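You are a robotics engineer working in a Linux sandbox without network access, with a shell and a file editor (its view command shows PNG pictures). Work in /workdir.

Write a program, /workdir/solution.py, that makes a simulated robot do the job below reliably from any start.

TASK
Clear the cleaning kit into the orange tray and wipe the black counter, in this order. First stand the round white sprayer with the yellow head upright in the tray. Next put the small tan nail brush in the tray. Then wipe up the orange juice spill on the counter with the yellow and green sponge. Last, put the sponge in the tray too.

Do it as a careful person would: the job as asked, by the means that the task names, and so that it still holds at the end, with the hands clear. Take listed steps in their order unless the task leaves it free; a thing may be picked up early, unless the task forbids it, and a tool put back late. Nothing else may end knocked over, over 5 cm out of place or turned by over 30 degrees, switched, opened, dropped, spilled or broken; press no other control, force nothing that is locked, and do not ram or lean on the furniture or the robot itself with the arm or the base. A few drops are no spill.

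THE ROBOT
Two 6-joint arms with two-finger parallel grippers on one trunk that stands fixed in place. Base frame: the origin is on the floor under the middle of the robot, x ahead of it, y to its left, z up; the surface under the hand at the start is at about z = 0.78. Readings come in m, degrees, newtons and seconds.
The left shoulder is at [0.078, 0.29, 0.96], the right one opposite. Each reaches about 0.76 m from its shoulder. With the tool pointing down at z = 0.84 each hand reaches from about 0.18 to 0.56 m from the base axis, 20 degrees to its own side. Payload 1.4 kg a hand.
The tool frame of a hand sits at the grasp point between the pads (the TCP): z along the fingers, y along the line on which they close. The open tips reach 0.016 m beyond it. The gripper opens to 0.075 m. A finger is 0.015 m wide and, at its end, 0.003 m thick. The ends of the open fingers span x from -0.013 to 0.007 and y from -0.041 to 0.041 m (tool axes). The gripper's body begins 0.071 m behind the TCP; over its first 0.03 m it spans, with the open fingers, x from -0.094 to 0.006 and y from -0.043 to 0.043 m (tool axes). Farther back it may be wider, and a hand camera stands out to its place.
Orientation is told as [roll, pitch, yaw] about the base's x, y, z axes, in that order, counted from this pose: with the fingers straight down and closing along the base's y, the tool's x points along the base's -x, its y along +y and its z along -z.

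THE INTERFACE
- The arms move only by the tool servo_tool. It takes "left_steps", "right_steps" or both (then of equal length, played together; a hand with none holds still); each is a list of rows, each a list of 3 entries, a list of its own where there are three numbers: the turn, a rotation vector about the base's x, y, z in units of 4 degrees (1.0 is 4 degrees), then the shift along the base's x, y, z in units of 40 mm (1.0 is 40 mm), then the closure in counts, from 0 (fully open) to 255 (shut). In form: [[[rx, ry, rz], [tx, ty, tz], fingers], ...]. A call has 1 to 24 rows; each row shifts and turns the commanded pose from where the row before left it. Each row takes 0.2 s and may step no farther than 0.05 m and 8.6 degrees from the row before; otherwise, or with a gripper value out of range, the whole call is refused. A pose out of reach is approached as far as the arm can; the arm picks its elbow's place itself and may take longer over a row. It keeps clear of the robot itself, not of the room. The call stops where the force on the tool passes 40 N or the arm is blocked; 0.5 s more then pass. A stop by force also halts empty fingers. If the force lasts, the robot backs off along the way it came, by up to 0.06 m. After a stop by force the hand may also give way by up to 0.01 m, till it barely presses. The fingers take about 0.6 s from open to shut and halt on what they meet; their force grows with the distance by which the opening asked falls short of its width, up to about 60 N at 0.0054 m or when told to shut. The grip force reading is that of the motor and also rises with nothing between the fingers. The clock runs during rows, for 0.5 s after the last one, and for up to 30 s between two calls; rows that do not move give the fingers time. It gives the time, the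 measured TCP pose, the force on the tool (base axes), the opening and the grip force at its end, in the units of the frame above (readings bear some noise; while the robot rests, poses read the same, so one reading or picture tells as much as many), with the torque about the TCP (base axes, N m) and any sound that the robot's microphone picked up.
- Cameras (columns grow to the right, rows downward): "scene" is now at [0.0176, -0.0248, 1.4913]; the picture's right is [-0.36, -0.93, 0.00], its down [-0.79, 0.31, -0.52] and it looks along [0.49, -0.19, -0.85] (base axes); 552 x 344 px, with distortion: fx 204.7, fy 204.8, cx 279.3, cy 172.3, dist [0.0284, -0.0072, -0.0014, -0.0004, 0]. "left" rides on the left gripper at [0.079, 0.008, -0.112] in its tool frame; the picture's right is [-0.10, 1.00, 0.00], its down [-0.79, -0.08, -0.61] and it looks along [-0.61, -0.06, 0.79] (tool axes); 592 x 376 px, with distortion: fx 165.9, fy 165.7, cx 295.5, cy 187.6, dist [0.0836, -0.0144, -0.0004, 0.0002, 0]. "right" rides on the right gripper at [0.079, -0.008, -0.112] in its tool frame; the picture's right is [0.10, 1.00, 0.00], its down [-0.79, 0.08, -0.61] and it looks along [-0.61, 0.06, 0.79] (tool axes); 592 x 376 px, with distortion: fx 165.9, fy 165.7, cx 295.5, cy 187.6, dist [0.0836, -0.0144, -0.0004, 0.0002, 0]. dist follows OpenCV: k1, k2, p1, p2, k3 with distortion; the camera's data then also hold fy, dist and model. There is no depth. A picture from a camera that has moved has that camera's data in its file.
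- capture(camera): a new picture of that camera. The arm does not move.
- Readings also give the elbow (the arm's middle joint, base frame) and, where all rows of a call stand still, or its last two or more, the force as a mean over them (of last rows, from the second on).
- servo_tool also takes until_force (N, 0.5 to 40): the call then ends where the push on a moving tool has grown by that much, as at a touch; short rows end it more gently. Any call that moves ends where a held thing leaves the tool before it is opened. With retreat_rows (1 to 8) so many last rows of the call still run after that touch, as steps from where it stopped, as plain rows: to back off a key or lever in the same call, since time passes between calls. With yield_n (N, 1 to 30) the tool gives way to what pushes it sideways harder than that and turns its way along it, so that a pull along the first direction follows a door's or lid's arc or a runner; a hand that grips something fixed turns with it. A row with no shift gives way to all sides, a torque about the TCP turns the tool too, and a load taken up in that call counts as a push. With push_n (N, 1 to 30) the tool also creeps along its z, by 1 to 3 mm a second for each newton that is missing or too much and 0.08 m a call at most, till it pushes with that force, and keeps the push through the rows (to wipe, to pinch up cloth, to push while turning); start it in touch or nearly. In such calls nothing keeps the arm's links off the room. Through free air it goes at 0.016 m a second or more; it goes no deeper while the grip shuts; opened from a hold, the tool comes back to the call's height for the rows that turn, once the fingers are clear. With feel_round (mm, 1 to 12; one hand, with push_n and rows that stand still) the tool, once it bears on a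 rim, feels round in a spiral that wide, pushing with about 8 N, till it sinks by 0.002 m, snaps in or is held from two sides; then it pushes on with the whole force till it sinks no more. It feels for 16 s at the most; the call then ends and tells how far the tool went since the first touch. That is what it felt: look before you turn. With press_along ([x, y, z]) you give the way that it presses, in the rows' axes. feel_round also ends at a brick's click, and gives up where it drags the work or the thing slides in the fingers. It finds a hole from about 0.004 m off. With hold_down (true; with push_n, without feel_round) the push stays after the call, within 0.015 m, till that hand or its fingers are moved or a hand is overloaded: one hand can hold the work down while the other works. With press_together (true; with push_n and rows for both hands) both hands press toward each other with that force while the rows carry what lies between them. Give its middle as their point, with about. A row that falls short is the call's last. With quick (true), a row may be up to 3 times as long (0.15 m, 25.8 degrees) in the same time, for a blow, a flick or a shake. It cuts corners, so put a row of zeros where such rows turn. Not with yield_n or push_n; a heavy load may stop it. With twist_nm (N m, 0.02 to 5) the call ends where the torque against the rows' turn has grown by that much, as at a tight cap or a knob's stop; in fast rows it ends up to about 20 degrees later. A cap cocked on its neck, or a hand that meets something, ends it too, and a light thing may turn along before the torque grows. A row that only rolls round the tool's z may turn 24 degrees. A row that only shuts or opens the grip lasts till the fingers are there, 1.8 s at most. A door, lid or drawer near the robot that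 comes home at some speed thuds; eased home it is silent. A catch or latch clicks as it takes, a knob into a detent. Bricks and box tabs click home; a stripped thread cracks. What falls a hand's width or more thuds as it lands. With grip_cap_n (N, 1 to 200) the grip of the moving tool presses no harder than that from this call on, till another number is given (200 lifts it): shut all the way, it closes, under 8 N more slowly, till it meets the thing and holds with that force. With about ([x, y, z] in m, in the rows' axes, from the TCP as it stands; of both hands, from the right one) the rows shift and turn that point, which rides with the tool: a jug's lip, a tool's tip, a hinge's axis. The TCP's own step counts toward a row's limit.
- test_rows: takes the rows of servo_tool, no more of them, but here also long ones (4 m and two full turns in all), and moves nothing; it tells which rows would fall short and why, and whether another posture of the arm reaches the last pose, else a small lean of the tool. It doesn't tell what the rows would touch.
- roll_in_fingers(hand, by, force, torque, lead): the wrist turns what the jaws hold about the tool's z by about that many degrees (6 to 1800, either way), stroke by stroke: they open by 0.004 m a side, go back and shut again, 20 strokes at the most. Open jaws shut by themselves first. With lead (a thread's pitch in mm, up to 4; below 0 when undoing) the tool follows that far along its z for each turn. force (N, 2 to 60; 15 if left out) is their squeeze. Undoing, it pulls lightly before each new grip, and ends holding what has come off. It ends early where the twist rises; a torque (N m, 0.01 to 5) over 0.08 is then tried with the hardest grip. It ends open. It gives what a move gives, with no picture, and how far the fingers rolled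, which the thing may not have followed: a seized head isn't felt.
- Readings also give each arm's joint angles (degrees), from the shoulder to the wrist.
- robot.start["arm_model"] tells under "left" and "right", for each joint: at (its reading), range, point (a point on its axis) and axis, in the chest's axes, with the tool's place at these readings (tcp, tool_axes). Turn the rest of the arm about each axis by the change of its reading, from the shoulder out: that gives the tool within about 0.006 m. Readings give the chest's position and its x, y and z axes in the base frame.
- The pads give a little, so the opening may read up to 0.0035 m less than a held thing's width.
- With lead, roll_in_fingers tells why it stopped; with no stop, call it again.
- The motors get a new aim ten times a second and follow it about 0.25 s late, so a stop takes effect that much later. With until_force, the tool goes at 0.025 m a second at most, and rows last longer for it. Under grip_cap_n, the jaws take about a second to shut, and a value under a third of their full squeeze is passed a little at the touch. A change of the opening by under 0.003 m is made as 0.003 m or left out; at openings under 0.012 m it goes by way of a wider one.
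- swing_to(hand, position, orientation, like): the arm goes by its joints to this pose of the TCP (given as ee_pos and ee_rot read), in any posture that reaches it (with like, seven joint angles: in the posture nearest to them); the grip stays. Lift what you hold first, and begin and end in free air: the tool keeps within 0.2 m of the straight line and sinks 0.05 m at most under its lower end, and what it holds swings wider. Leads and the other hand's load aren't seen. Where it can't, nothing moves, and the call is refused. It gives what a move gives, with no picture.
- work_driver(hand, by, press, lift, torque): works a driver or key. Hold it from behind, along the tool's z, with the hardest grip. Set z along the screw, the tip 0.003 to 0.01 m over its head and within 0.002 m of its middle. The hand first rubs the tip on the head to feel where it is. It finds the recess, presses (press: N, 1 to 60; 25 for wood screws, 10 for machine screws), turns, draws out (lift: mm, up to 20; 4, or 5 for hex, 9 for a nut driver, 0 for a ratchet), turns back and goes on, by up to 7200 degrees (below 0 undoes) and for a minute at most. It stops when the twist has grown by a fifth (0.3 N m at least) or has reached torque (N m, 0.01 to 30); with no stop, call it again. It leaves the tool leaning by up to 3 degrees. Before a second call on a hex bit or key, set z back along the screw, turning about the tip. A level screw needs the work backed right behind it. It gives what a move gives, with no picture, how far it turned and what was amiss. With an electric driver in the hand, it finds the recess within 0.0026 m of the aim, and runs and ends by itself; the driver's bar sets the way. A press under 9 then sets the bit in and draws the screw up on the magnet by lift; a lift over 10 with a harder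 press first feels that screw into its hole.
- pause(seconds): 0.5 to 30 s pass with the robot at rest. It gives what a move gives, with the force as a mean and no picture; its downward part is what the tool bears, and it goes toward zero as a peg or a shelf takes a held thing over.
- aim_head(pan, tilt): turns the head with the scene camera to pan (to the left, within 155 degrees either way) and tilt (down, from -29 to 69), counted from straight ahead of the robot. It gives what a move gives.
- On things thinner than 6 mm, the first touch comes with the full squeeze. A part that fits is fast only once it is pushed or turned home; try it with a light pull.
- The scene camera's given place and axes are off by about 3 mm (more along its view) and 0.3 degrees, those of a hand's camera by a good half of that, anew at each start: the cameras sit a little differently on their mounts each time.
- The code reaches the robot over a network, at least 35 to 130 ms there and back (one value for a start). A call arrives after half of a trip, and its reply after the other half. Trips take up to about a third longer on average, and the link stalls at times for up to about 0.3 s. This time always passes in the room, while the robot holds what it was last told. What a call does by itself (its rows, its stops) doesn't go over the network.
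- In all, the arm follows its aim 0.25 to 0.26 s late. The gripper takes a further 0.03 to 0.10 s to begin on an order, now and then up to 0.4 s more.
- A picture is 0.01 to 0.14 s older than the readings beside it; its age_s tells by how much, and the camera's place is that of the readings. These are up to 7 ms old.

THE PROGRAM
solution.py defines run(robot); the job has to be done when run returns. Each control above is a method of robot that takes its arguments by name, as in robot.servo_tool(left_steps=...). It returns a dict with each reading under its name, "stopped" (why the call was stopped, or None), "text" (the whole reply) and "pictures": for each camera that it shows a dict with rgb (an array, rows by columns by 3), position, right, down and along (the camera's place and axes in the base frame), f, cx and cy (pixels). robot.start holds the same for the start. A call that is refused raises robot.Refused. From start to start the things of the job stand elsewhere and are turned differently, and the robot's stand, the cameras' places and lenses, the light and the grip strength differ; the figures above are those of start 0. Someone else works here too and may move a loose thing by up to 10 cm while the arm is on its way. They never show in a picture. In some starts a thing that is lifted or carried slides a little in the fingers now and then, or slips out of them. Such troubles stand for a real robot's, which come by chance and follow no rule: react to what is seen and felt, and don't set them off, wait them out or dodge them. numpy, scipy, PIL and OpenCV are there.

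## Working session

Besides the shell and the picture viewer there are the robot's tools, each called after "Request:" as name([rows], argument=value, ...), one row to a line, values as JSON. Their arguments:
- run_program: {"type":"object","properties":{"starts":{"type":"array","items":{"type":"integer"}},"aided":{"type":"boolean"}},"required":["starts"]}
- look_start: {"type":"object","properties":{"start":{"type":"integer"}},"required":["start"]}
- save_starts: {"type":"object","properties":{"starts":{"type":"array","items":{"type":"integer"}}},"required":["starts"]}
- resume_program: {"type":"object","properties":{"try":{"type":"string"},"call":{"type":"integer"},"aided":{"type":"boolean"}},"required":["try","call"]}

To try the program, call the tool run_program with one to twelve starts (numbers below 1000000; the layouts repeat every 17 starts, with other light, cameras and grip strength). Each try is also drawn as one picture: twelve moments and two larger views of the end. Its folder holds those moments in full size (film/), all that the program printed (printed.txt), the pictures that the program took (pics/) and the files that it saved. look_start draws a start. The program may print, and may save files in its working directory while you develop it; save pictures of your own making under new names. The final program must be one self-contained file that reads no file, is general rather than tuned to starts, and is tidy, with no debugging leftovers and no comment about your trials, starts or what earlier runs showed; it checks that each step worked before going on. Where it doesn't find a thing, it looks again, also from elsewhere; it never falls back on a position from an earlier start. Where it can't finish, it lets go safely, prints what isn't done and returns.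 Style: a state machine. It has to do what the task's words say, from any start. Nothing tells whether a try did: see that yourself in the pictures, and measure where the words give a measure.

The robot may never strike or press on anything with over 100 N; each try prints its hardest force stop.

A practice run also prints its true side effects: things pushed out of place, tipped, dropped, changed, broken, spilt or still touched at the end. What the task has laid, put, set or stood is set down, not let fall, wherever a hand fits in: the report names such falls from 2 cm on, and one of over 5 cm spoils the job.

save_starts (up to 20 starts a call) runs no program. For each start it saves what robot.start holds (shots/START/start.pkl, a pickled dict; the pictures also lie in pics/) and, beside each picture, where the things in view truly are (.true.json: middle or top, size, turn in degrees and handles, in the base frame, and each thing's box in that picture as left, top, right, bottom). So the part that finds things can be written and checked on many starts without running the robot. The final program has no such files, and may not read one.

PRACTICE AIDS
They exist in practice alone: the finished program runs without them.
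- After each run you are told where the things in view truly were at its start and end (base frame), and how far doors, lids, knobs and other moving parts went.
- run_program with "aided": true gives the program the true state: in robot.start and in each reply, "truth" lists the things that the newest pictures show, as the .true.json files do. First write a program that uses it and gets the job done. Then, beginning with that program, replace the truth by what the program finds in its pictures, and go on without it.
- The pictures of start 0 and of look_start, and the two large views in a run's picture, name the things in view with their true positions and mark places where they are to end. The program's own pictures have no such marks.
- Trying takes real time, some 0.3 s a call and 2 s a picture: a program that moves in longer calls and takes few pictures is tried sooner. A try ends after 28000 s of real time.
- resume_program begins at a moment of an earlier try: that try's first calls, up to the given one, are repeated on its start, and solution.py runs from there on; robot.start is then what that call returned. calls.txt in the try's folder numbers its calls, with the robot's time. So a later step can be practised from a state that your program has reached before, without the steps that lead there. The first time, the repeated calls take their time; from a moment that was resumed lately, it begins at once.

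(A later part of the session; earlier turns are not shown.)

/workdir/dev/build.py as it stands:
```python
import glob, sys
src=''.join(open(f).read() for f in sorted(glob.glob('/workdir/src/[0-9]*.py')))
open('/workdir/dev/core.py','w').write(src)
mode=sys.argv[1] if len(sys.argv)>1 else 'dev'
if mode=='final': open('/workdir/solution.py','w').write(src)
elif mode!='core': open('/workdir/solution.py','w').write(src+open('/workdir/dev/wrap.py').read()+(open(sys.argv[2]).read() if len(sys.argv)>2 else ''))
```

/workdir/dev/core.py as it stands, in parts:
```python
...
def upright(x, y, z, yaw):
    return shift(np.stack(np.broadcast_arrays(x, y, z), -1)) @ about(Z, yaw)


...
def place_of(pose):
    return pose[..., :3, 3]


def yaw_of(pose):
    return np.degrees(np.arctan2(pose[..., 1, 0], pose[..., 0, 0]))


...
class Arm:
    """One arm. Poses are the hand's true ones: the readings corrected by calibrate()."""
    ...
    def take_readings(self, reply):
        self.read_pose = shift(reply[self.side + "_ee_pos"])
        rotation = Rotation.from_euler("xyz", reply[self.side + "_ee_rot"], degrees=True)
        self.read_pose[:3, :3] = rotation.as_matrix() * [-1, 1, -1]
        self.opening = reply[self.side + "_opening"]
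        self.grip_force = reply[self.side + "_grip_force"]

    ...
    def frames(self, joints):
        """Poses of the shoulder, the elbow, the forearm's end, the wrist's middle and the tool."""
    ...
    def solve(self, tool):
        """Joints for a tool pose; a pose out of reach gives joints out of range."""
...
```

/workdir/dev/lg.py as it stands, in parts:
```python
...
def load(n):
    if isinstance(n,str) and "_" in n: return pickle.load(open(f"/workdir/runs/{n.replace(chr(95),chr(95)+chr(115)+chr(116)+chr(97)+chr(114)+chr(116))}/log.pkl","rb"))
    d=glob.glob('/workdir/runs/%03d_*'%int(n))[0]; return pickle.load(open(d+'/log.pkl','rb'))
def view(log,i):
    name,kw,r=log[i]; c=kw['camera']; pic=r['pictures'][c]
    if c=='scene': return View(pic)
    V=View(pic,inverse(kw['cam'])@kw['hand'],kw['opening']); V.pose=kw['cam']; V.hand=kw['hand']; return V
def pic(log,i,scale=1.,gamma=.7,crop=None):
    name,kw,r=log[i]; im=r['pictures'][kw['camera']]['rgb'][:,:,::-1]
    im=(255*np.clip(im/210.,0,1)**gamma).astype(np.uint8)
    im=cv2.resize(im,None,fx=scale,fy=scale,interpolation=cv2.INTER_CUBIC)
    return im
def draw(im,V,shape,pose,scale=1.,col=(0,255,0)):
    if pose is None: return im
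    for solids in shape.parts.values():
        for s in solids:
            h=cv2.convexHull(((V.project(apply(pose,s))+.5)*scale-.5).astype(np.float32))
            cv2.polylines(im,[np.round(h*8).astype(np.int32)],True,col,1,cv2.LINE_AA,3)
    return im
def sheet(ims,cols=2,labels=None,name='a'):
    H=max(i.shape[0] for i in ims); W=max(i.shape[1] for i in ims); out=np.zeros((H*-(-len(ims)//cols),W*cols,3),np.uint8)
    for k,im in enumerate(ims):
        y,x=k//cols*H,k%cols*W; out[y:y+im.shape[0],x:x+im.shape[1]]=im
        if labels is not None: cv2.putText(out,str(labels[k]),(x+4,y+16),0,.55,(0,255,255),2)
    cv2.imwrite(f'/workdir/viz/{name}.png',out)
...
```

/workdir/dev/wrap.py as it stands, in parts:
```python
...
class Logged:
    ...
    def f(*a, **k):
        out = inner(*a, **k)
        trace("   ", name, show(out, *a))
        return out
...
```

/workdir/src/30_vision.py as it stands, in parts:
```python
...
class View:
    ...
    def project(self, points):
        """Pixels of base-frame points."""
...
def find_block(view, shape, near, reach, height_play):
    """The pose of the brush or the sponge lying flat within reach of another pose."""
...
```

```bash
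cd /workdir && cat dev/wrap.py dev/mk.py dev/x_turn.py dev/x_state.py dev/lg.py dev/ed.py dev/tr.sh; ls runs | tail -40
```

```text
# ================================================================ DEV WRAPPER
import pickle, traceback, time
np.set_printoptions(precision=4, suppress=True, linewidth=200)
_TRACE = []


def trace(*a):
    _TRACE.append(" ".join(map(str, a)))


class Logged:
    def __init__(self, robot):
        self._robot, self.start, self.Refused = robot, robot.start, robot.Refused
        self.log = [("start", {}, robot.start)]

    def __getattr__(self, name):
        def call(**kw):
            reply = getattr(self._robot, name)(**kw)
            self.log.append((name, kw, reply))
            n = len(self.log) - 1
            if name == "capture":
                trace(f"  #{n} capture {kw['camera']}")
            else:
                side = "left" if "left_steps" in kw else "right" if "right_steps" in kw else kw.get("hand", "left")
                extra = [l for l in reply["text"].split("\n") if not any(l.startswith(k) for k in ("time_s", "left_", "right_", "chest", "head")) and "joints allow" not in l]
                opts = {k: v for k, v in kw.items() if not k.endswith("steps")}
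                trace(f"  #{n} t{reply.get('time_s')} {name[:5]} {side[0]} x{len(kw.get(side + '_steps', []))} {opts or ''}", *(reply.get(side + k) for k in ("_ee_pos", "_ee_rot", "_wrist_force", "_opening", "_grip_force")), reply.get("stopped") or "", extra or "")
            return reply
        return call


def _wrapped(inner):
    def run(robot):
        logged = Logged(robot)
        try:
            inner(logged)
        except Exception:
            print(traceback.format_exc())
        finally:
            trace("cpu", time.process_time())
            pickle.dump(logged.log, open("log.pkl", "wb"))
            open("trace.txt", "w").write("\n".join(_TRACE) + "\n")
    return run


if "run" in globals():
    run = _wrapped(run)


_look = Arm.look


def _logged_look(self):
    view = _look(self)
    log = getattr(self.robot, "log", None)
    if log is not None:
        log[-1][1].update(cam=view.pose.copy(), hand=self.pose, opening=self.opening, errors=(self.joint_error, self.base_error), load=self.load and self.load.__name__, held=getattr(self, "held", None))
    return view


Arm.look = _logged_look


def _short(p):
    return None if p is None else "(%.3f %.3f %.3f y%.0f t%.0f)" % (*place_of(p), yaw_of(p), tilt_of(p))


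def _state(name):
    inner = getattr(Job, name)

    def state(self):
        log = self.robot.log
        snap = dict(things={k.__name__: v for k, v in self.things.items()}, shape=self.shape and self.shape.__name__, grip=self.grip, aim=self.aim, side=self.arm and self.arm.side,
                    arms={a.side: dict(joint_error=a.joint_error, base_error=a.base_error, closure=a.closure, load=a.load and a.load.__name__, held=a.held, calibrated=a.calibrated, read_pose=a.read_pose, opening=a.opening, grip_force=a.grip_force) for a in self.arms},
                    spill=self.spill and dict(vars(self.spill)), clutter=self.clutter and dict(vars(self.clutter)))
        log[-1][1].setdefault("states", []).append((name, snap))
        trace("STATE", name, snap["shape"], {k: _short(v) for k, v in snap["things"].items()}, "juice", self.spill and len(self.spill.juice), "cpu %.1f" % time.process_time())
        try:
            return inner(self)
        except Setback as e:
            trace("SETBACK", e)
            raise
    state.__name__ = name
    setattr(Job, name, state)


for _n in "survey search nudge calibrate reach grasp set_aside wipe inspect stow recover give_up finish right_it".split():
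    if hasattr(Job, _n):
        _state(_n)


def _traced(owner, name, show):
    inner = owner[name] if isinstance(owner, dict) else getattr(owner, name)

    def f(*a, **k):
        out = inner(*a, **k)
        trace("   ", name, show(out, *a))
        return out
    if isinstance(owner, dict):
        owner[name] = f
    else:
        setattr(owner, name, f)


_traced(globals(), "find_held", lambda o, v, s, t, h: None if o is None else difference(inverse(h), inverse(o)))
_traced(globals(), "plan_spot", lambda o, *a: _short(o))
_traced(globals(), "plan_counter_spot", lambda o, *a: _short(o))
_traced(globals(), "plan_strokes", lambda o, *a: [[_short(e) for e in s] for s in o])
_traced(globals(), "plan_grips", lambda o, *a: o and "lean %.0f roll %.0f yaw %.0f" % (*np.degrees(np.arcsin(o[0][:2, 2])), yaw_of(o[0])))
_traced(globals(), "find_tray", lambda o, *a: _short(o))
_traced(globals(), "sponge_lies_flat", lambda o, *a: o)
_traced(globals(), "plan_nudge", lambda o, *a: o and [_short(p) for p in o])
_traced(Job, "look_closely", lambda o, j: j.shape.__name__ + _short(o))
_traced(Arm, "calibrate", lambda o, a, *r: (o, a.joint_error, a.base_error))


_settle = Arm.settle


def _logged_settle(self, goal, *a, **k):
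    _GOAL.append(goal)
    try:
        return _settle(self, goal, *a, **k)
    finally:
        _GOAL.pop()


_GOAL = []
Arm.settle = _logged_settle
_move = Arm.move


def _logged_move(self, goal, *a, **k):
    out = _move(self, goal, *a, **k)
    _TRACE[-1] += " err " + " ".join("%.1f" % v for v in 1000 * place_of(inverse(goal) @ self.pose))
    return out


Arm.move = _logged_move
_creep = Arm.creep


def _looking_creep(self, *a, **k):
    out = _creep(self, *a, **k)
    self.look()
    return out


Arm.creep = _looking_creep
"""mk.py RUN CALL extra.py : build a dev solution that resumes RUN at CALL with the job's state restored."""
import sys,base64,pickle,subprocess; sys.path.insert(0,'/workdir/dev')
subprocess.run(['python3','/workdir/dev/build.py','core'])
from lg import *
log=load(sys.argv[1]); n=int(sys.argv[2])
name,snap=[s for e in log[:n+1] for s in e[1].get('states',[])][-1]
print('state',name,[ (i,s[0]) for i,e in enumerate(log) for s in e[1].get('states',[])])
blob=base64.b85encode(__import__('zlib').compress(pickle.dumps(snap))).decode()
open('/workdir/dev/_tmp.py','w').write(f'''
import base64,zlib
def restore(robot):
    s=pickle.loads(zlib.decompress(base64.b85decode({blob!r})))
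    readings=robot.pause(seconds=0.5); robot.start=dict(readings,pictures={{c:robot.capture(camera=c)['pictures'][c] for c in ('left','right')}})
    J=Job(robot); G=globals(); J.things={{G[k]:v for k,v in s['things'].items()}}; J.shape=s['shape'] and G[s['shape']]; J.grip,J.aim=s['grip'],s['aim']; J.kind=J.shape and [k for k in (Sprayer,Brush,Sponge) if issubclass(J.shape,k)][0]
    for a in J.arms:
        d=s['arms'][a.side]
        a.joint_error,a.base_error,a.closure,a.held,a.calibrated=d['joint_error'],d['base_error'],d['closure'],d['held'],d['calibrated']; a.load=d['load'] and G[d['load']]
        if a.side==s['side']: J.arm=a
    if s['spill']:
        J.spill=Spill.__new__(Spill); vars(J.spill).update(s['spill']); J.clutter=Clutter.__new__(Clutter); vars(J.clutter).update(s['clutter'])
    return J,{name!r}
'''+open(sys.argv[3]).read())
subprocess.run(['python3','/workdir/dev/build.py','dev','/workdir/dev/_tmp.py'])

@_wrapped
def run(robot):
    J, state = restore(robot)
    state, n = getattr(J, state), 0
    _sf = Arm.set_fingers
    def sf(self, *a, **k):
        near = self.pose[2, 3] < .84
        near and self.look()
        out = _sf(self, *a, **k)
        near and self.look()
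        return out
    Arm.set_fingers = sf
    while state is not None and not (state == J.reach and J.shape is Sponge):
        try:
            state = state()
        except (Setback, robot.Refused) as e:
            print("Setback", state.__name__, e); n += 1
            state = J.recover if n < 3 else J.give_up

@_wrapped
def run(robot):
    J, state = restore(robot)
    state, n = getattr(J, state), 0
    while state is not None:
        try:
            state = state()
        except (Setback, robot.Refused) as e:
            print("Setback", state.__name__, e); n += 1
            state = J.recover if n < 8 else J.give_up
import sys,glob,time; sys.path.insert(0,'/workdir/dev')
from core import *
import pickle
np.set_printoptions(precision=4,suppress=True,linewidth=190)
def load(n):
    if isinstance(n,str) and "_" in n: return pickle.load(open(f"/workdir/runs/{n.replace(chr(95),chr(95)+chr(115)+chr(116)+chr(97)+chr(114)+chr(116))}/log.pkl","rb"))
    d=glob.glob('/workdir/runs/%03d_*'%int(n))[0]; return pickle.load(open(d+'/log.pkl','rb'))
def view(log,i):
    name,kw,r=log[i]; c=kw['camera']; pic=r['pictures'][c]
    if c=='scene': return View(pic)
    V=View(pic,inverse(kw['cam'])@kw['hand'],kw['opening']); V.pose=kw['cam']; V.hand=kw['hand']; return V
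def pic(log,i,scale=1.,gamma=.7,crop=None):
    name,kw,r=log[i]; im=r['pictures'][kw['camera']]['rgb'][:,:,::-1]
    im=(255*np.clip(im/210.,0,1)**gamma).astype(np.uint8)
    im=cv2.resize(im,None,fx=scale,fy=scale,interpolation=cv2.INTER_CUBIC)
    return im
def draw(im,V,shape,pose,scale=1.,col=(0,255,0)):
    if pose is None: return im
    for solids in shape.parts.values():
        for s in solids:
            h=cv2.convexHull(((V.project(apply(pose,s))+.5)*scale-.5).astype(np.float32))
            cv2.polylines(im,[np.round(h*8).astype(np.int32)],True,col,1,cv2.LINE_AA,3)
    return im
def sheet(ims,cols=2,labels=None,name='a'):
    H=max(i.shape[0] for i in ims); W=max(i.shape[1] for i in ims); out=np.zeros((H*-(-len(ims)//cols),W*cols,3),np.uint8)
    for k,im in enumerate(ims):
        y,x=k//cols*H,k%cols*W; out[y:y+im.shape[0],x:x+im.shape[1]]=im
        if labels is not None: cv2.putText(out,str(labels[k]),(x+4,y+16),0,.55,(0,255,255),2)
    cv2.imwrite(f'/workdir/viz/{name}.png',out)
def top(log,i,c=(.42,.22),half=.14,px=.0008,gain=150.,gamma=.7,V=None):
    V=V or view(log,i); name,kw,r=log[i]; im=r['pictures'][kw['camera']]['rgb'][:,:,::-1]
    a=np.arange(half,-half,-px); Yy,Xx=np.meshgrid(a+c[1],a+c[0]); P=np.stack([Xx,Yy,Xx*0+COUNTER],-1)
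    u=V.project(P.reshape(-1,3)).reshape(*Xx.shape,2).astype(np.float32)
    o=cv2.remap(im,u[...,0],u[...,1],cv2.INTER_CUBIC); o=(255*np.clip(o/gain,0,1)**gamma).astype(np.uint8)
    for x in np.arange(-1,1,.05):
        for y in np.arange(-1,1,.05):
            cv2.circle(o,(int(round((c[1]+half-y)/px)),int(round((c[0]+half-x)/px))),1,(0,255,0) if round(x*20)%2 or round(y*20)%2 else (0,0,255),-1)
    return o
if __name__=='__main__':
    log=load(sys.argv[1]); ids=[int(a) for a in sys.argv[2:]]
    sheet([pic(log,i) for i in ids],2 if len(ids)<7 else 3,ids)
def sub(p,*pairs):
    p='/workdir/'+p; s=open(p).read()
    for a,b in zip(pairs[::2],pairs[1::2]):
        assert s.count(a)==1,(p,a,s.count(a))
        s=s.replace(a,b)
    open(p,'w').write(s)
#!/bin/bash
# brief trace of a run
sed -E 's/^(STATE [a-z_]+ [A-Za-z]+) .*(juice [A-Za-z0-9]+).*/\1 \2/' /workdir/runs/$1/trace.txt | grep -v -E "^  #[0-9]+ (capture|t[0-9.]+ [a-z_]+ . x[0-9]+ .*[0-9] +$)" | grep -v -E "find_tray|plan_grips" | cut -c1-${2:-170}
014_start10
014_start11
014_start12
014_start13
014_start14
014_start15
014_start16
014_start2
014_start3
014_start6
018_start13
018_start19
018_start2
018_start6
019_start19
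020_start17
020_start20
020_start21
020_start22
020_start23
020_start25
020_start27
020_start33
020_start36
020_start53
021_start1001
021_start10010
021_start11011
021_start12012
021_start2002
021_start3003
021_start4004
021_start5005
021_start6006
021_start7007
021_start8008
021_start9009
022_start3003
023_start3003
024_start3003
```

```bash
cd /workdir && cat runs/024_start3003/printed.txt | head -30; bash dev/tr.sh 024_start3003 220 | head -120
```

```text
Setback grasp the nail brush has been moved
Setback grasp the nail brush has been moved
Setback stow stopped in row 6 (left hand): the held thing left the tool; the commanded pose is now the measured one
Not done: put the nail brush in the tray; wipe up the juice; put the sponge in the tray
STATE survey Brush juice None
STATE reach BrushOnBack juice None
    look_closely BrushOnBack(0.329 0.293 0.780 y-168 t0)
STATE grasp BrushOnBack juice None
  #9 t104.1 servo l x3  [0.3284, 0.2971, 0.8621] [0.8, 5.0, 16.2] [0.7, -0.6, 2.4] 0.0624 0.1   err -0.1 1.0 -0.7
    look_closely BrushOnBack(0.329 0.294 0.780 y-168 t0)
  #11 t105.3 servo l x1  [0.3286, 0.2979, 0.8541] [1.0, 5.0, 16.0] [0.6, -0.9, 0.1] 0.0624 0.2   err 0.4 0.4 0.3
  #12 t106.1 servo l x1  [0.3287, 0.2975, 0.8463] [0.7, 5.1, 15.9] [-2.3, -0.2, 1.7] 0.0624 0.0   err 0.3 0.0 0.3
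  #13 t106.9 servo l x1  [0.3297, 0.2979, 0.8389] [0.8, 5.0, 16.1] [0.3, -1.3, 2.7] 0.0624 0.1   err -0.8 0.2 -0.2
  #14 t107.7 servo l x1  [0.3288, 0.2974, 0.83] [0.7, 5.1, 16.2] [-2.9, -0.2, 1.4] 0.0624 0.0   err 0.1 -0.1 0.9
  #15 t108.6 servo l x1  [0.3284, 0.297, 0.8234] [1.0, 5.2, 15.7] [-3.8, -0.3, 1.1] 0.0624 0.1   err 0.5 -0.5 -0.4
  #20 t112.4 servo l x4  [0.3277, 0.2966, 0.8479] [0.9, 5.6, 15.6] [-0.1, 0.2, -2.7] 0.0271 52.3   err 1.3 0.2 0.7
STATE set_aside BrushOnBack juice None
    plan_counter_spot (0.343 0.266 0.796 y-123 t72)
  #24 t119.6 servo l x1  [0.3264, 0.2849, 0.8324] [-70.3, 7.8, 58.4] [-0.5, 0.9, -0.4] 0.0271 52.4   err -0.6 0.2 0.7
  #26 t120.8 servo l x2  [0.326, 0.2836, 0.8248] [-70.4, 12.3, 59.0] [2.7, 1.7, 7.7] 0.0271 52.3   err 1.1 -4.7 -0.6
  #28 t121.8 servo l x2  [0.3249, 0.2819, 0.827] [-71.0, 12.1, 58.9] [4.3, 6.1, 13.0] 0.0271 51.8   err 3.4 -6.9 -1.4
  #29 t122.8 servo l x2  [0.3252, 0.2831, 0.8237] [-70.3, 12.5, 59.0] [4.7, 2.5, 14.2] 0.0271 52.2   err 2.0 -3.5 -0.6
  #30 t123.8 servo l x2  [0.325, 0.282, 0.8252] [-70.9, 12.2, 58.9] [8.0, 9.0, 20.8] 0.0271 52.0   err 3.2 -5.2 -0.7
  #31 t125.6 servo l x6  [0.3238, 0.2824, 0.8164] [-70.9, 17.3, 59.9] [9.8, 12.2, 28.7] 0.0271 51.9  ["left hand out of reach, approached as far as the arm can: row 6 (row 6: the arm would meet the robot's body; short by
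  #33 t126.5 servo l x4  [0.3255, 0.284, 0.8236] [-72.4, 19.9, 60.4] [0.3, -0.9, -3.1] 0.0443 0.0 stopped in row 1 (left hand): the force on the tool passed its limit at 44 N (the readings are from after the stop) (hand 
  #35 t127.8 servo l x6  [0.314, 0.2924, 0.8286] [-72.2, 16.5, 59.5] [5.4, -4.1, -0.6] 0.0483 0.2  ["left hand out of reach, approached as far as the arm can: row 3 (row 3: the arm would meet the robot's body; short by 0
STATE survey BrushOnBack juice None
  #36 t133.2 servo l x24  [0.2474, 0.4469, 1.0275] [0.0, -6.8, 44.9] [0.0, -0.6, -2.7] 0.0483 0.0  ['the left wrist leant on something, up to 8 N', 'stops so far: 1, the hardest at 44 N']
STATE reach BrushOnBack juice None
  #38 t135.7 servo l x1  [0.247, 0.4472, 1.0279] [0.0, -6.8, 44.6] [-0.9, -0.4, -2.8] 0.0624 0.1  ['stops so far: 1, the hardest at 44 N']
  #39 t138.6 servo l x11  [0.3572, 0.2534, 0.8911] [4.1, 2.9, 59.3] [-0.1, 0.0, 2.0] 0.0624 0.1  ['stops so far: 1, the hardest at 44 N']
    look_closely BrushOnBack(0.350 0.248 0.780 y55 t0)
STATE grasp BrushOnBack juice None
  #41 t140.2 servo l x3  [0.3509, 0.2534, 0.8595] [4.2, 2.9, 59.4] [1.1, 0.7, 1.6] 0.0624 0.0  ['stops so far: 1, the hardest at 44 N'] err 0.8 0.2 0.3
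    look_closely BrushOnBack(0.350 0.247 0.780 y55 t0)
  #43 t141.6 servo l x1  [0.3502, 0.2535, 0.8526] [4.8, 3.3, 59.4] [0.7, -0.1, 1.3] 0.0624 0.1  ['stops so far: 1, the hardest at 44 N'] err 0.4 1.4 0.4
  #44 t142.3 servo l x1  [0.3527, 0.2526, 0.8451] [4.1, 2.9, 59.3] [-0.1, 1.5, 2.2] 0.0624 0.1  ['stops so far: 1, the hardest at 44 N'] err -0.2 -1.3 -0.2
  #45 t143.1 servo l x1  [0.351, 0.254, 0.8371] [4.1, 2.9, 59.4] [0.6, -0.5, 1.6] 0.0624 0.1  ['stops so far: 1, the hardest at 44 N'] err -0.6 0.9 -0.1
  #46 t143.9 servo l x1  [0.3518, 0.2526, 0.8296] [4.0, 2.8, 59.3] [1.3, 1.5, 2.1] 0.0624 0.2  ['stops so far: 1, the hardest at 44 N'] err 0.2 -0.7 -0.5
  #47 t144.7 servo l x1  [0.351, 0.254, 0.821] [4.1, 2.9, 59.5] [0.9, -0.8, 2.1] 0.0624 0.1  ['stops so far: 1, the hardest at 44 N'] err -0.6 0.8 0.3
  #50 t147.1 servo l x6  [0.349, 0.2537, 0.8192] [4.7, 3.3, 59.3] [-0.9, 0.3, 1.2] 0.0271 52.1  ['stops so far: 1, the hardest at 44 N']
  #52 t148.6 servo l x4  [0.351, 0.2538, 0.8448] [4.5, 3.1, 59.3] [3.3, -0.6, -3.1] 0.0271 51.9  ['stops so far: 1, the hardest at 44 N'] err -0.5 -1.8 -1.2
STATE set_aside BrushOnBack juice None
    plan_counter_spot (0.365 0.254 0.796 y-65 t72)
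  #54 t154.2 servo l x24  [0.3741, 0.2576, 0.8711] [42.5, -19.5, -36.6] [3.7, -2.3, -0.8] 0.0271 52.1  ['stops so far: 1, the hardest at 44 N']
  #55 t157.2 servo l x12  [0.3481, 0.2523, 0.8303] [69.5, 2.5, -63.8] [0.8, -0.5, 1.9] 0.0271 52.5  ['stops so far: 1, the hardest at 44 N']
  #56 t158.0 servo l x1  [0.348, 0.2557, 0.8245] [70.4, 1.7, -63.2] [0.1, 2.0, -2.7] 0.0271 51.6  ['stops so far: 1, the hardest at 44 N'] err 1.3 -0.8 0.1
  #58 t159.3 servo l x2  [0.352, 0.2527, 0.8146] [70.7, 1.1, -62.9] [0.9, -2.2, -0.3] 0.0271 52.1  ['stops so far: 1, the hardest at 44 N'] err -3.1 2.8 1.3
  #60 t160.4 servo l x1  [0.3458, 0.2583, 0.8108] [70.3, 2.4, -63.1] [-0.1, 2.6, -1.3] 0.0271 52.0  ['stops so far: 1, the hardest at 44 N'] err 4.5 -1.9 -0.3
  #61 t161.1 servo l x1  [0.3516, 0.252, 0.8141] [70.6, 1.0, -63.0] [0.8, 0.9, -4.5] 0.0271 52.1  ['stops so far: 1, the hardest at 44 N'] err -3.6 2.1 0.8
  #62 t161.9 servo l x1  [0.3473, 0.2559, 0.8121] [70.3, 2.1, -63.1] [0.6, 0.6, 1.1] 0.0271 52.0  ['stops so far: 1, the hardest at 44 N'] err 1.7 -0.6 -0.5
  #63 t163.5 servo l x5  [0.349, 0.2545, 0.7967] [70.7, 1.5, -62.8] [-0.5, 0.1, 3.5] 0.0271 51.7  ['stops so far: 1, the hardest at 44 N'] err -0.3 1.2 -0.1
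  #65 t165.2 servo l x4  [0.3491, 0.255, 0.8003] [72.0, 1.3, -62.2] [-0.2, 0.8, 3.8] 0.0479 0.0  ['stops so far: 1, the hardest at 44 N']
  #67 t166.7 servo l x6  [0.3272, 0.2358, 0.8114] [70.8, -1.2, -62.7] [8.5, 4.1, -3.8] 0.0481 0.0  ["left hand out of reach, approached as far as the arm can: row 4 (row 4: the arm would meet the robot's body; short by 0
STATE survey BrushOnBack juice None
  #68 t172.1 servo l x24  [0.263, 0.4573, 1.0115] [4.3, -7.8, 32.9] [-2.1, -3.0, -3.6] 0.0481 0.1  ['the left wrist leant on something, up to 6 N', 'stops so far: 1, the hardest at 44 N']
  #69 t173.2 servo l x3  [0.2455, 0.4569, 1.0325] [0.0, -6.1, 40.8] [-0.8, -0.5, -2.4] 0.0481 0.1  ['stops so far: 1, the hardest at 44 N']
  #71 t175.6 aim_h l x0 {'pan': 25, 'tilt': 55} [0.2456, 0.457, 1.0326] [0.0, -6.1, 40.8] [-0.4, -0.7, -2.3] 0.0481 0.1  ['stops so far: 1, the hardest at 44 N']
  #73 t178.2 aim_h l x0 {'pan': -25, 'tilt': 55} [0.2456, 0.457, 1.0328] [0.0, -6.2, 40.8] [-0.4, -1.7, -2.2] 0.0481 0.1  ['stops so far: 1, the hardest at 44 N']
  #75 t180.4 aim_h l x0 {'pan': 0, 'tilt': 42} [0.2456, 0.4571, 1.0329] [0.0, -6.2, 40.8] [0.8, -1.5, -2.9] 0.0481 0.0  ['stops so far: 1, the hardest at 44 N']
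STATE reach BrushOnSide juice None
  #77 t182.6 servo l x1  [0.2456, 0.4569, 1.0329] [0.0, -6.2, 41.0] [0.0, -0.2, -1.8] 0.0619 0.1  ['stops so far: 1, the hardest at 44 N']
  #78 t187.8 servo l x23  [0.3493, 0.2578, 0.8897] [-4.9, 2.9, -63.8] [-0.1, 0.5, 2.2] 0.0619 0.0  ['stops so far: 1, the hardest at 44 N']
    look_closely BrushOnSide(0.349 0.248 0.780 y-67 t0)
STATE grasp BrushOnSide juice None
  #80 t189.5 servo l x3  [0.3478, 0.2608, 0.8598] [-3.8, 3.1, -63.5] [-2.5, 1.1, 1.5] 0.0619 0.2  ['stops so far: 1, the hardest at 44 N'] err 1.4 1.6 -0.2
    look_closely BrushOnSide(0.349 0.248 0.780 y-67 t0)
  #82 t190.9 servo l x1  [0.3471, 0.2608, 0.8518] [-4.4, 3.3, -63.5] [-2.8, 1.3, 1.6] 0.0619 0.1  ['stops so far: 1, the hardest at 44 N'] err 1.7 1.2 1.1
  #83 t191.7 servo l x1  [0.3468, 0.258, 0.8456] [-3.9, 3.0, -63.6] [-1.9, -0.3, 1.3] 0.0619 0.0  ['stops so far: 1, the hardest at 44 N'] err -0.9 -0.2 -0.8
  #84 t192.5 servo l x1  [0.3465, 0.2595, 0.8374] [-4.5, 3.0, -63.5] [-1.1, -0.1, 1.8] 0.0619 0.2  ['stops so far: 1, the hardest at 44 N'] err 0.6 0.2 -0.3
  #85 t193.3 servo l x1  [0.3466, 0.2588, 0.8297] [-4.0, 3.0, -63.5] [0.9, -0.7, 1.7] 0.0619 0.0  ['stops so far: 1, the hardest at 44 N'] err -0.2 0.0 -0.6
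  #86 t194.1 servo l x1  [0.3468, 0.2586, 0.8206] [-4.0, 2.9, -63.4] [0.5, 0.0, 1.8] 0.0619 0.1  ['stops so far: 1, the hardest at 44 N'] err -0.5 0.2 0.7
  #89 t196.5 servo l x6  [0.3468, 0.2594, 0.8206] [-4.0, 2.9, -63.3] [1.9, -1.0, 0.6] 0.033 52.1  ['stops so far: 1, the hardest at 44 N']
  #91 t197.9 servo l x4  [0.3454, 0.2594, 0.8452] [-4.5, 3.0, -63.2] [1.8, -0.9, -3.2] 0.033 52.0  ['stops so far: 1, the hardest at 44 N'] err 2.1 -0.5 0.7
STATE set_aside BrushOnSide juice None
    plan_counter_spot (0.365 0.255 0.794 y-67 t72)
  #93 t203.6 servo l x24  [0.3481, 0.2549, 0.8279] [69.6, 2.5, -66.8] [0.0, -0.7, 2.5] 0.033 52.2  ['stops so far: 1, the hardest at 44 N']
  #94 t204.3 servo l x1  [0.3483, 0.253, 0.8231] [70.0, 0.4, -66.0] [-0.2, -0.4, 3.1] 0.033 51.7  ['stops so far: 1, the hardest at 44 N'] err -1.5 -0.5 1.0
  #96 t205.4 servo l x2  [0.3465, 0.2559, 0.8121] [69.7, 1.9, -66.0] [-0.2, 1.8, 3.1] 0.033 52.2  ['stops so far: 1, the hardest at 44 N'] err 1.7 1.1 0.0
  #98 t207.1 servo l x5  [0.3466, 0.2565, 0.7951] [69.9, 1.7, -66.0] [-1.3, -1.5, 3.6] 0.033 52.4  ['stops so far: 1, the hardest at 44 N'] err 2.3 1.2 0.4
  #100 t208.8 servo l x4  [0.348, 0.2566, 0.7979] [70.8, 1.0, -65.7] [-2.0, -1.3, 2.9] 0.0481 0.0  ['stops so far: 1, the hardest at 44 N']
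  #102 t210.1 servo l x6  [0.3324, 0.249, 0.8098] [71.2, -1.0, -64.7] [6.8, 3.9, -2.8] 0.0481 0.0  ["left hand out of reach, approached as far as the arm can: row 3 (row 3: the arm would meet the robot's body; short by 0
STATE survey BrushOnSide juice None
  #103 t215.5 servo l x24  [0.2456, 0.4538, 1.0291] [-1.2, -7.1, 40.0] [0.0, -1.7, -2.8] 0.0481 0.1  ['the left wrist leant on something, up to 10 N', 'stops so far: 1, the hardest at 44 N']
  #104 t216.3 servo l x1  [0.2455, 0.4539, 1.0292] [-1.1, -7.1, 40.0] [-0.3, -1.6, -3.1] 0.0481 0.0  ['stops so far: 1, the hardest at 44 N']
  #105 t217.5 aim_h l x0 {'pan': 0, 'tilt': 55} [0.2455, 0.4539, 1.0292] [-1.1, -7.2, 40.0] [-0.2, -1.3, -2.3] 0.0481 0.0  ['stops so far: 1, the hardest at 44 N']
STATE reach Brush juice None
  #107 t219.1 servo l x1  [0.2456, 0.4538, 1.0293] [-1.1, -7.2, 40.1] [1.6, -0.3, -1.9] 0.0619 0.1  ['stops so far: 1, the hardest at 44 N']
  #108 t224.0 servo l x21  [0.3347, 0.2779, 0.8715] [-6.2, -17.0, -58.2] [3.3, 0.2, 1.3] 0.0619 0.1  ['stops so far: 1, the hardest at 44 N']
    look_closely Brush(0.414 0.310 0.777 y139 t0)
  #110 t225.2 servo l x1  [0.3346, 0.2778, 0.8715] [-6.2, -17.0, -58.2] [2.2, -0.5, 1.4] 0.0619 0.1  ['stops so far: 1, the hardest at 44 N']
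  #111 t226.8 servo l x5  [0.39, 0.3296, 0.8718] [-5.4, -16.9, -36.4] [-5.9, -1.3, -0.2] 0.0619 0.1  ['stops so far: 1, the hardest at 44 N']
    look_closely Brush(0.427 0.301 0.769 y140 t0)
STATE grasp Brush juice None
  #113 t229.2 servo l x5  [0.4118, 0.3164, 0.8314] [-5.2, -16.1, -34.6] [-4.3, 0.5, 0.3] 0.0619 0.0  ['stops so far: 1, the hardest at 44 N'] err 0.7 1.4 -0.5
    look_closely Brush(0.417 0.310 0.776 y139 t0)
SETBACK the nail brush has been moved
STATE recover Brush juice None
  #116 t231.3 servo l x4  [0.4132, 0.3162, 0.8314] [-4.8, -16.3, -34.8] [-2.1, 1.0, 0.1] 0.0481 0.1  ['stops so far: 1, the hardest at 44 N']
  #118 t233.2 servo l x6  [0.3947, 0.3309, 0.897] [-4.7, -16.5, -34.4] [0.3, -0.6, -2.3] 0.0481 0.1  ['stops so far: 1, the hardest at 44 N'] err 1.6 1.0 0.1
STATE survey Brush juice None
  #119 t237.6 servo l x19  [0.2562, 0.4511, 1.0349] [-1.0, -7.0, 43.4] [-0.1, -1.9, -3.1] 0.0481 0.1  ['stops so far: 1, the hardest at 44 N']
STATE reach Brush juice None
  #121 t239.3 servo l x1  [0.256, 0.4513, 1.0352] [-1.0, -7.1, 43.5] [-0.1, 0.0, -1.7] 0.0619 0.0  ['stops so far: 1, the hardest at 44 N']
  #122 t242.3 servo l x12  [0.3951, 0.33, 0.8702] [-5.2, -16.1, -33.7] [0.8, -0.5, 1.7] 0.0619 0.2  ['stops so far: 1, the hardest at 44 N']
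    look_closely Brush(0.427 0.300 0.769 y140 t0)
STATE grasp Brush juice None
  #124 t244.3 servo l x4  [0.4114, 0.3145, 0.8307] [-5.0, -16.7, -35.0] [-0.2, 0.0, 3.2] 0.0619 0.0  ['stops so far: 1, the hardest at 44 N'] err 0.7 1.0 -0.3
    look_closely Brush(0.416 0.311 0.777 y139 t0)
SETBACK the nail brush has been moved
STATE recover Brush juice None
  #127 t246.5 servo l x4  [0.411, 0.3139, 0.8299] [-4.7, -16.4, -35.3] [0.8, 0.1, 1.6] 0.0481 0.1  ['stops so far: 1, the hardest at 44 N']
  #129 t248.4 servo l x6  [0.3928, 0.3285, 0.8959] [-4.5, -16.4, -35.1] [-2.3, -1.4, -3.4] 0.0481 0.2  ['stops so far: 1, the hardest at 44 N'] err 0.7 1.2 -0.4
STATE survey Brush juice None
  #130 t252.8 servo l x19  [0.2565, 0.4515, 1.0333] [-1.4, -7.2, 43.7] [-0.3, -1.3, -2.8] 0.0481 0.1  ['stops so far: 1, the hardest at 44 N']
STATE reach Brush juice None
  #132 t254.6 servo l x1  [0.256, 0.4523, 1.0343] [-1.0, -7.4, 43.8] [1.1, 0.2, -1.2] 0.0619 0.0  ['stops so far: 1, the hardest at 44 N']
  #133 t257.6 servo l x12  [0.3958, 0.3299, 0.8713] [-5.5, -16.0, -33.9] [-1.1, 0.2, 2.9] 0.0619 0.0  ['stops so far: 1, the hardest at 44 N']
    look_closely Brush(0.424 0.303 0.774 y139 t0)
STATE grasp Brush juice None
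  #135 t259.7 servo l x4  [0.4087, 0.3179, 0.8365] [-5.0, -16.6, -35.8] [-0.6, 0.6, 1.9] 0.0619 0.1  ['stops so far: 1, the hardest at 44 N'] err 1.3 0.8 -0.6
    look_closely Brush(0.416 0.310 0.777 y138 t0)
  #137 t261.0 servo l x1  [0.4034, 0.3219, 0.8316] [-5.0, -16.3, -36.6] [6.9, -0.4, -0.4] 0.0619 0.1  ['stops so far: 1, the hardest at 44 N'] err -0.1 0.5 0.9
  #138 t261.8 servo l x1  [0.4038, 0.3196, 0.8251] [-5.4, -16.6, -36.6] [-0.3, 0.4, 1.9] 0.0619 0.0  ['stops so far: 1, the hardest at 44 N'] err 0.3 -1.0 -0.1
```

```bash
cd /workdir && python3 dev/build.py core && cat > dev/t43.py <<'E'
from lg import *
log=load('024_3003')
class R: pass
r=R(); r.start=dict(log[1][2],pictures={'left':log[2][2]['pictures']['left'],'right':log[3][2]['pictures']['right']})
a=Arm(r,'left')
for i in (24,26,28,29,30,31,33,35,55,58,63,65,67,93,98,102):
    a.take_readings(log[i][2]); f=a.frames(a.solve(a.read_pose))
    print(i,[place_of(k).round(3) for k in f[1:]],log[i][2]['left_wrist_force'], 'body' in log[i][2]['text'])
E
cd dev && python3 t43.py; cat ../runs/024_start3003/trace.txt | grep -E "^  #(31|35|67|102) "
```

```text
24 [array([0.189, 0.389, 1.186]), array([0.177, 0.381, 0.934]), array([0.22 , 0.411, 0.882]), array([0.326, 0.285, 0.832])] [-0.5, 0.9, -0.4] False
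26 [array([0.205, 0.401, 1.173]), array([0.178, 0.382, 0.923]), array([0.22 , 0.411, 0.87 ]), array([0.326, 0.284, 0.825])] [2.7, 1.7, 7.7] False
28 [array([0.206, 0.401, 1.172]), array([0.175, 0.38 , 0.922]), array([0.218, 0.41 , 0.871]), array([0.325, 0.282, 0.827])] [4.3, 6.1, 13.0] False
29 [array([0.206, 0.401, 1.172]), array([0.177, 0.382, 0.922]), array([0.219, 0.411, 0.869]), array([0.325, 0.283, 0.824])] [4.7, 2.5, 14.2] False
30 [array([0.208, 0.402, 1.17 ]), array([0.175, 0.38 , 0.921]), array([0.219, 0.41 , 0.869]), array([0.325, 0.282, 0.825])] [8.0, 9.0, 20.8] False
31 [array([0.223, 0.416, 1.154]), array([0.175, 0.382, 0.908]), array([0.217, 0.412, 0.855]), array([0.324, 0.282, 0.816])] [9.8, 12.2, 28.7] True
33 [array([0.224, 0.419, 1.151]), array([0.173, 0.382, 0.907]), array([0.217, 0.413, 0.856]), array([0.325, 0.284, 0.824])] [0.3, -0.9, -3.1] True
35 [array([0.197, 0.413, 1.172]), array([0.17 , 0.392, 0.922]), array([0.206, 0.422, 0.865]), array([0.314, 0.292, 0.829])] [5.4, -4.1, -0.6] True
55 [array([0.168, 0.199, 1.191]), array([0.193, 0.176, 0.941]), array([0.229, 0.142, 0.887]), array([0.348, 0.252, 0.83 ])] [0.8, -0.5, 1.9] False
58 [array([0.189, 0.182, 1.174]), array([0.195, 0.176, 0.922]), array([0.233, 0.141, 0.869]), array([0.352, 0.253, 0.815])] [0.9, -2.2, -0.3] False
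63 [array([0.205, 0.166, 1.156]), array([0.193, 0.177, 0.904]), array([0.23 , 0.142, 0.85 ]), array([0.349, 0.255, 0.797])] [-0.5, 0.1, 3.5] False
65 [array([0.205, 0.165, 1.155]), array([0.192, 0.177, 0.903]), array([0.23 , 0.141, 0.851]), array([0.349, 0.255, 0.8  ])] [-0.2, 0.8, 3.8] False
67 [array([0.167, 0.173, 1.18 ]), array([0.181, 0.157, 0.929]), array([0.207, 0.126, 0.867]), array([0.327, 0.236, 0.811])] [8.5, 4.1, -3.8] True
93 [array([0.175, 0.195, 1.186]), array([0.183, 0.187, 0.934]), array([0.223, 0.151, 0.884]), array([0.348, 0.255, 0.828])] [0.0, -0.7, 2.5] False
98 [array([0.209, 0.164, 1.151]), array([0.183, 0.188, 0.902]), array([0.223, 0.151, 0.851]), array([0.347, 0.257, 0.795])] [-1.3, -1.5, 3.6] False
102 [array([0.183, 0.169, 1.17 ]), array([0.174, 0.179, 0.918]), array([0.208, 0.143, 0.864]), array([0.332, 0.249, 0.81 ])] [6.8, 3.9, -2.8] True
  #31 t125.6 servo l x6  [0.3238, 0.2824, 0.8164] [-70.9, 17.3, 59.9] [9.8, 12.2, 28.7] 0.0271 51.9  ["left hand out of reach, approached as far as the arm can: row 6 (row 6: the arm would meet the robot's body; short by 0.004 m and 1.0 degrees)"] err 4.0 -12.1 -4.5
  #35 t127.8 servo l x6  [0.314, 0.2924, 0.8286] [-72.2, 16.5, 59.5] [5.4, -4.1, -0.6] 0.0483 0.2  ["left hand out of reach, approached as far as the arm can: row 3 (row 3: the arm would meet the robot's body; short by 0.011 m and 1.0 degrees)", 'the left wrist leant on something, up to 13 N', 'stops so far: 1, the hardest at 44 N'] err -2.0 -6.6 53.1
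  #67 t166.7 servo l x6  [0.3272, 0.2358, 0.8114] [70.8, -1.2, -62.7] [8.5, 4.1, -3.8] 0.0481 0.0  ["left hand out of reach, approached as far as the arm can: row 4 (row 4: the arm would meet the robot's body; short by 0.009 m and 0.0 degrees)", 'the left wrist leant on something, up to 8 N', 'stops so far: 1, the hardest at 44 N'] err -8.3 3.5 38.8
  #102 t210.1 servo l x6  [0.3324, 0.249, 0.8098] [71.2, -1.0, -64.7] [6.8, 3.9, -2.8] 0.0481 0.0  ["left hand out of reach, approached as far as the arm can: row 3 (row 3: the arm would meet the robot's body; short by 0.01 m and 0.0 degrees)", 'the left wrist leant on something, up to 9 N', 'stops so far: 1, the hardest at 44 N'] err -1.6 7.7 50.0
```

```bash
cd /workdir && for r in runs/020_* runs/021_*; do echo -n "$(basename $r): "; grep -E "look_closely (Brush|Sponge)" $r/trace.txt | sed -E 's/.*look_closely ([A-Z])[a-zA-Z]+\(([0-9.]+) ([-0-9.]+) 0\.([0-9]+).*/\1\4/' | tr '\n' ' '; echo; done; grep -n "look_closely\|capture" runs/024_start3003/trace.txt | sed -n 30,70p
```

```text
020_start17: 
020_start20: 
020_start21: 
020_start22: 
020_start23: 
020_start25: 
020_start27: 
020_start33: 
020_start36: 
020_start53: 
021_start1001: 
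021_start10010: 
021_start11011: 
021_start12012: 
021_start2002: 
021_start3003: 
021_start4004: 
021_start5005: 
021_start6006: 
021_start7007: 
021_start8008: 
021_start9009: 
96:  #72 capture scene
98:  #74 capture scene
100:  #76 capture scene
107:  #79 capture left
108:    look_closely BrushOnSide(0.349 0.248 0.780 y-67 t0)
111:  #81 capture left
112:    look_closely BrushOnSide(0.349 0.248 0.780 y-67 t0)
118:  #87 capture left
119:  #88 capture left
121:  #90 capture left
123:  #92 capture left
128:  #95 capture left
130:  #97 capture left
132:  #99 capture left
134:  #101 capture left
140:  #106 capture scene
148:  #109 capture left
149:    look_closely Brush(0.414 0.310 0.777 y139 t0)
153:  #112 capture left
154:    look_closely Brush(0.427 0.301 0.769 y140 t0)
157:  #114 capture left
158:    look_closely Brush(0.417 0.310 0.776 y139 t0)
161:  #115 capture left
163:  #117 capture left
167:  #120 capture scene
175:  #123 capture left
176:    look_closely Brush(0.427 0.300 0.769 y140 t0)
179:  #125 capture left
180:    look_closely Brush(0.416 0.311 0.777 y139 t0)
183:  #126 capture left
185:  #128 capture left
189:  #131 capture scene
197:  #134 capture left
198:    look_closely Brush(0.424 0.303 0.774 y139 t0)
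201:  #136 capture left
202:    look_closely Brush(0.416 0.310 0.777 y138 t0)
208:  #142 capture left
209:  #143 capture left
211:  #145 capture left
213:  #147 capture left
```

```bash
cd /workdir && for r in runs/020_* runs/021_*; do echo -n "$(basename $r): "; grep -E "look_closely" $r/trace.txt | sed -E 's/.*look_closely [a-zA-Z]*\(([0-9.]+) ([-0-9.]+) 0\.([0-9]+).*/\3/' | tr '\n' ' '; echo; done; cat > dev/t44.py <<'E'
from lg import *
log=load('024_3003')
ims=[]
for i in (109,112,114,123):
    V=view(log,i); im=pic(log,i,2.)
    last=upright(.416,.310,.78,139)
    for play,col in ((0.008,(0,255,0)),(0,(255,0,255))):
        p=find_block(V,Brush,last,.15,play); print(i,play,None if p is None else (place_of(p),yaw_of(p)))
        draw(im,V,Brush,p,2.,col)
    c=(V.project(place_of(last)[None])[0]*2).astype(int); x0=max(0,c[0]-250); y0=max(0,c[1]-200)
    ims.append(im[y0:y0+380,x0:x0+500])
sheet(ims,2,[109,112,114,123])
E
cd dev && python3 t44.py
```

```text
020_start17: 779 777 776 778 777 780 778 783 781 
020_start20: 777 774 775 780 778 786 785 
020_start21: 773 775 776 781 777 786 782 782 781 
020_start22: 779 777 777 778 777 780 780 781 781 
020_start23: 776 776 776 777 777 782 780 
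020_start25: 778 777 775 781 780 785 784 
020_start27: 778 777 777 777 779 777 777 781 778 782 781 
020_start33: 777 778 778 779 778 781 778 782 781 
020_start36: 780 778 778 776 776 779 782 780 
020_start53: 779 776 776 776 776 779 783 781 
021_start1001: 778 778 776 776 776 783 782 
021_start10010: 777 776 776 779 779 784 783 
021_start11011: 779 779 780 779 778 780 778 779 777 784 783 
021_start12012: 777 776 777 777 776 777 777 779 779 782 781 
021_start2002: 776 776 776 776 776 783 782 
021_start3003: 780 779 777 775 775 778 777 776 777 
021_start4004: 775 775 774 780 780 785 784 
021_start5005: 780 779 780 777 776 784 782 
021_start6006: 780 778 776 777 778 776 776 783 781 780 779 
021_start7007: 776 775 775 779 779 779 785 786 
021_start8008: 777 775 776 779 778 784 783 
021_start9009: 778 777 777 779 779 782 781 
109 0.008 (array([0.4141, 0.3103, 0.7773]), np.float64(138.80060950222557))
109 0 (array([0.4126, 0.3107, 0.78  ]), np.float64(138.4454019501976))
112 0.008 (array([0.4268, 0.3015, 0.7689]), np.float64(140.389825316349))
112 0 (array([0.4135, 0.3138, 0.78  ]), np.float64(138.40317263935157))
114 0.008 (array([0.4167, 0.3103, 0.7762]), np.float64(138.83039514709762))
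114 0 (array([0.4149, 0.3115, 0.78  ]), np.float64(137.76000051808893))
123 0.008 (array([0.4266, 0.2998, 0.7685]), np.float64(140.1491491589684))
123 0 (array([0.4137, 0.312 , 0.78  ]), np.float64(138.125044778678))
```

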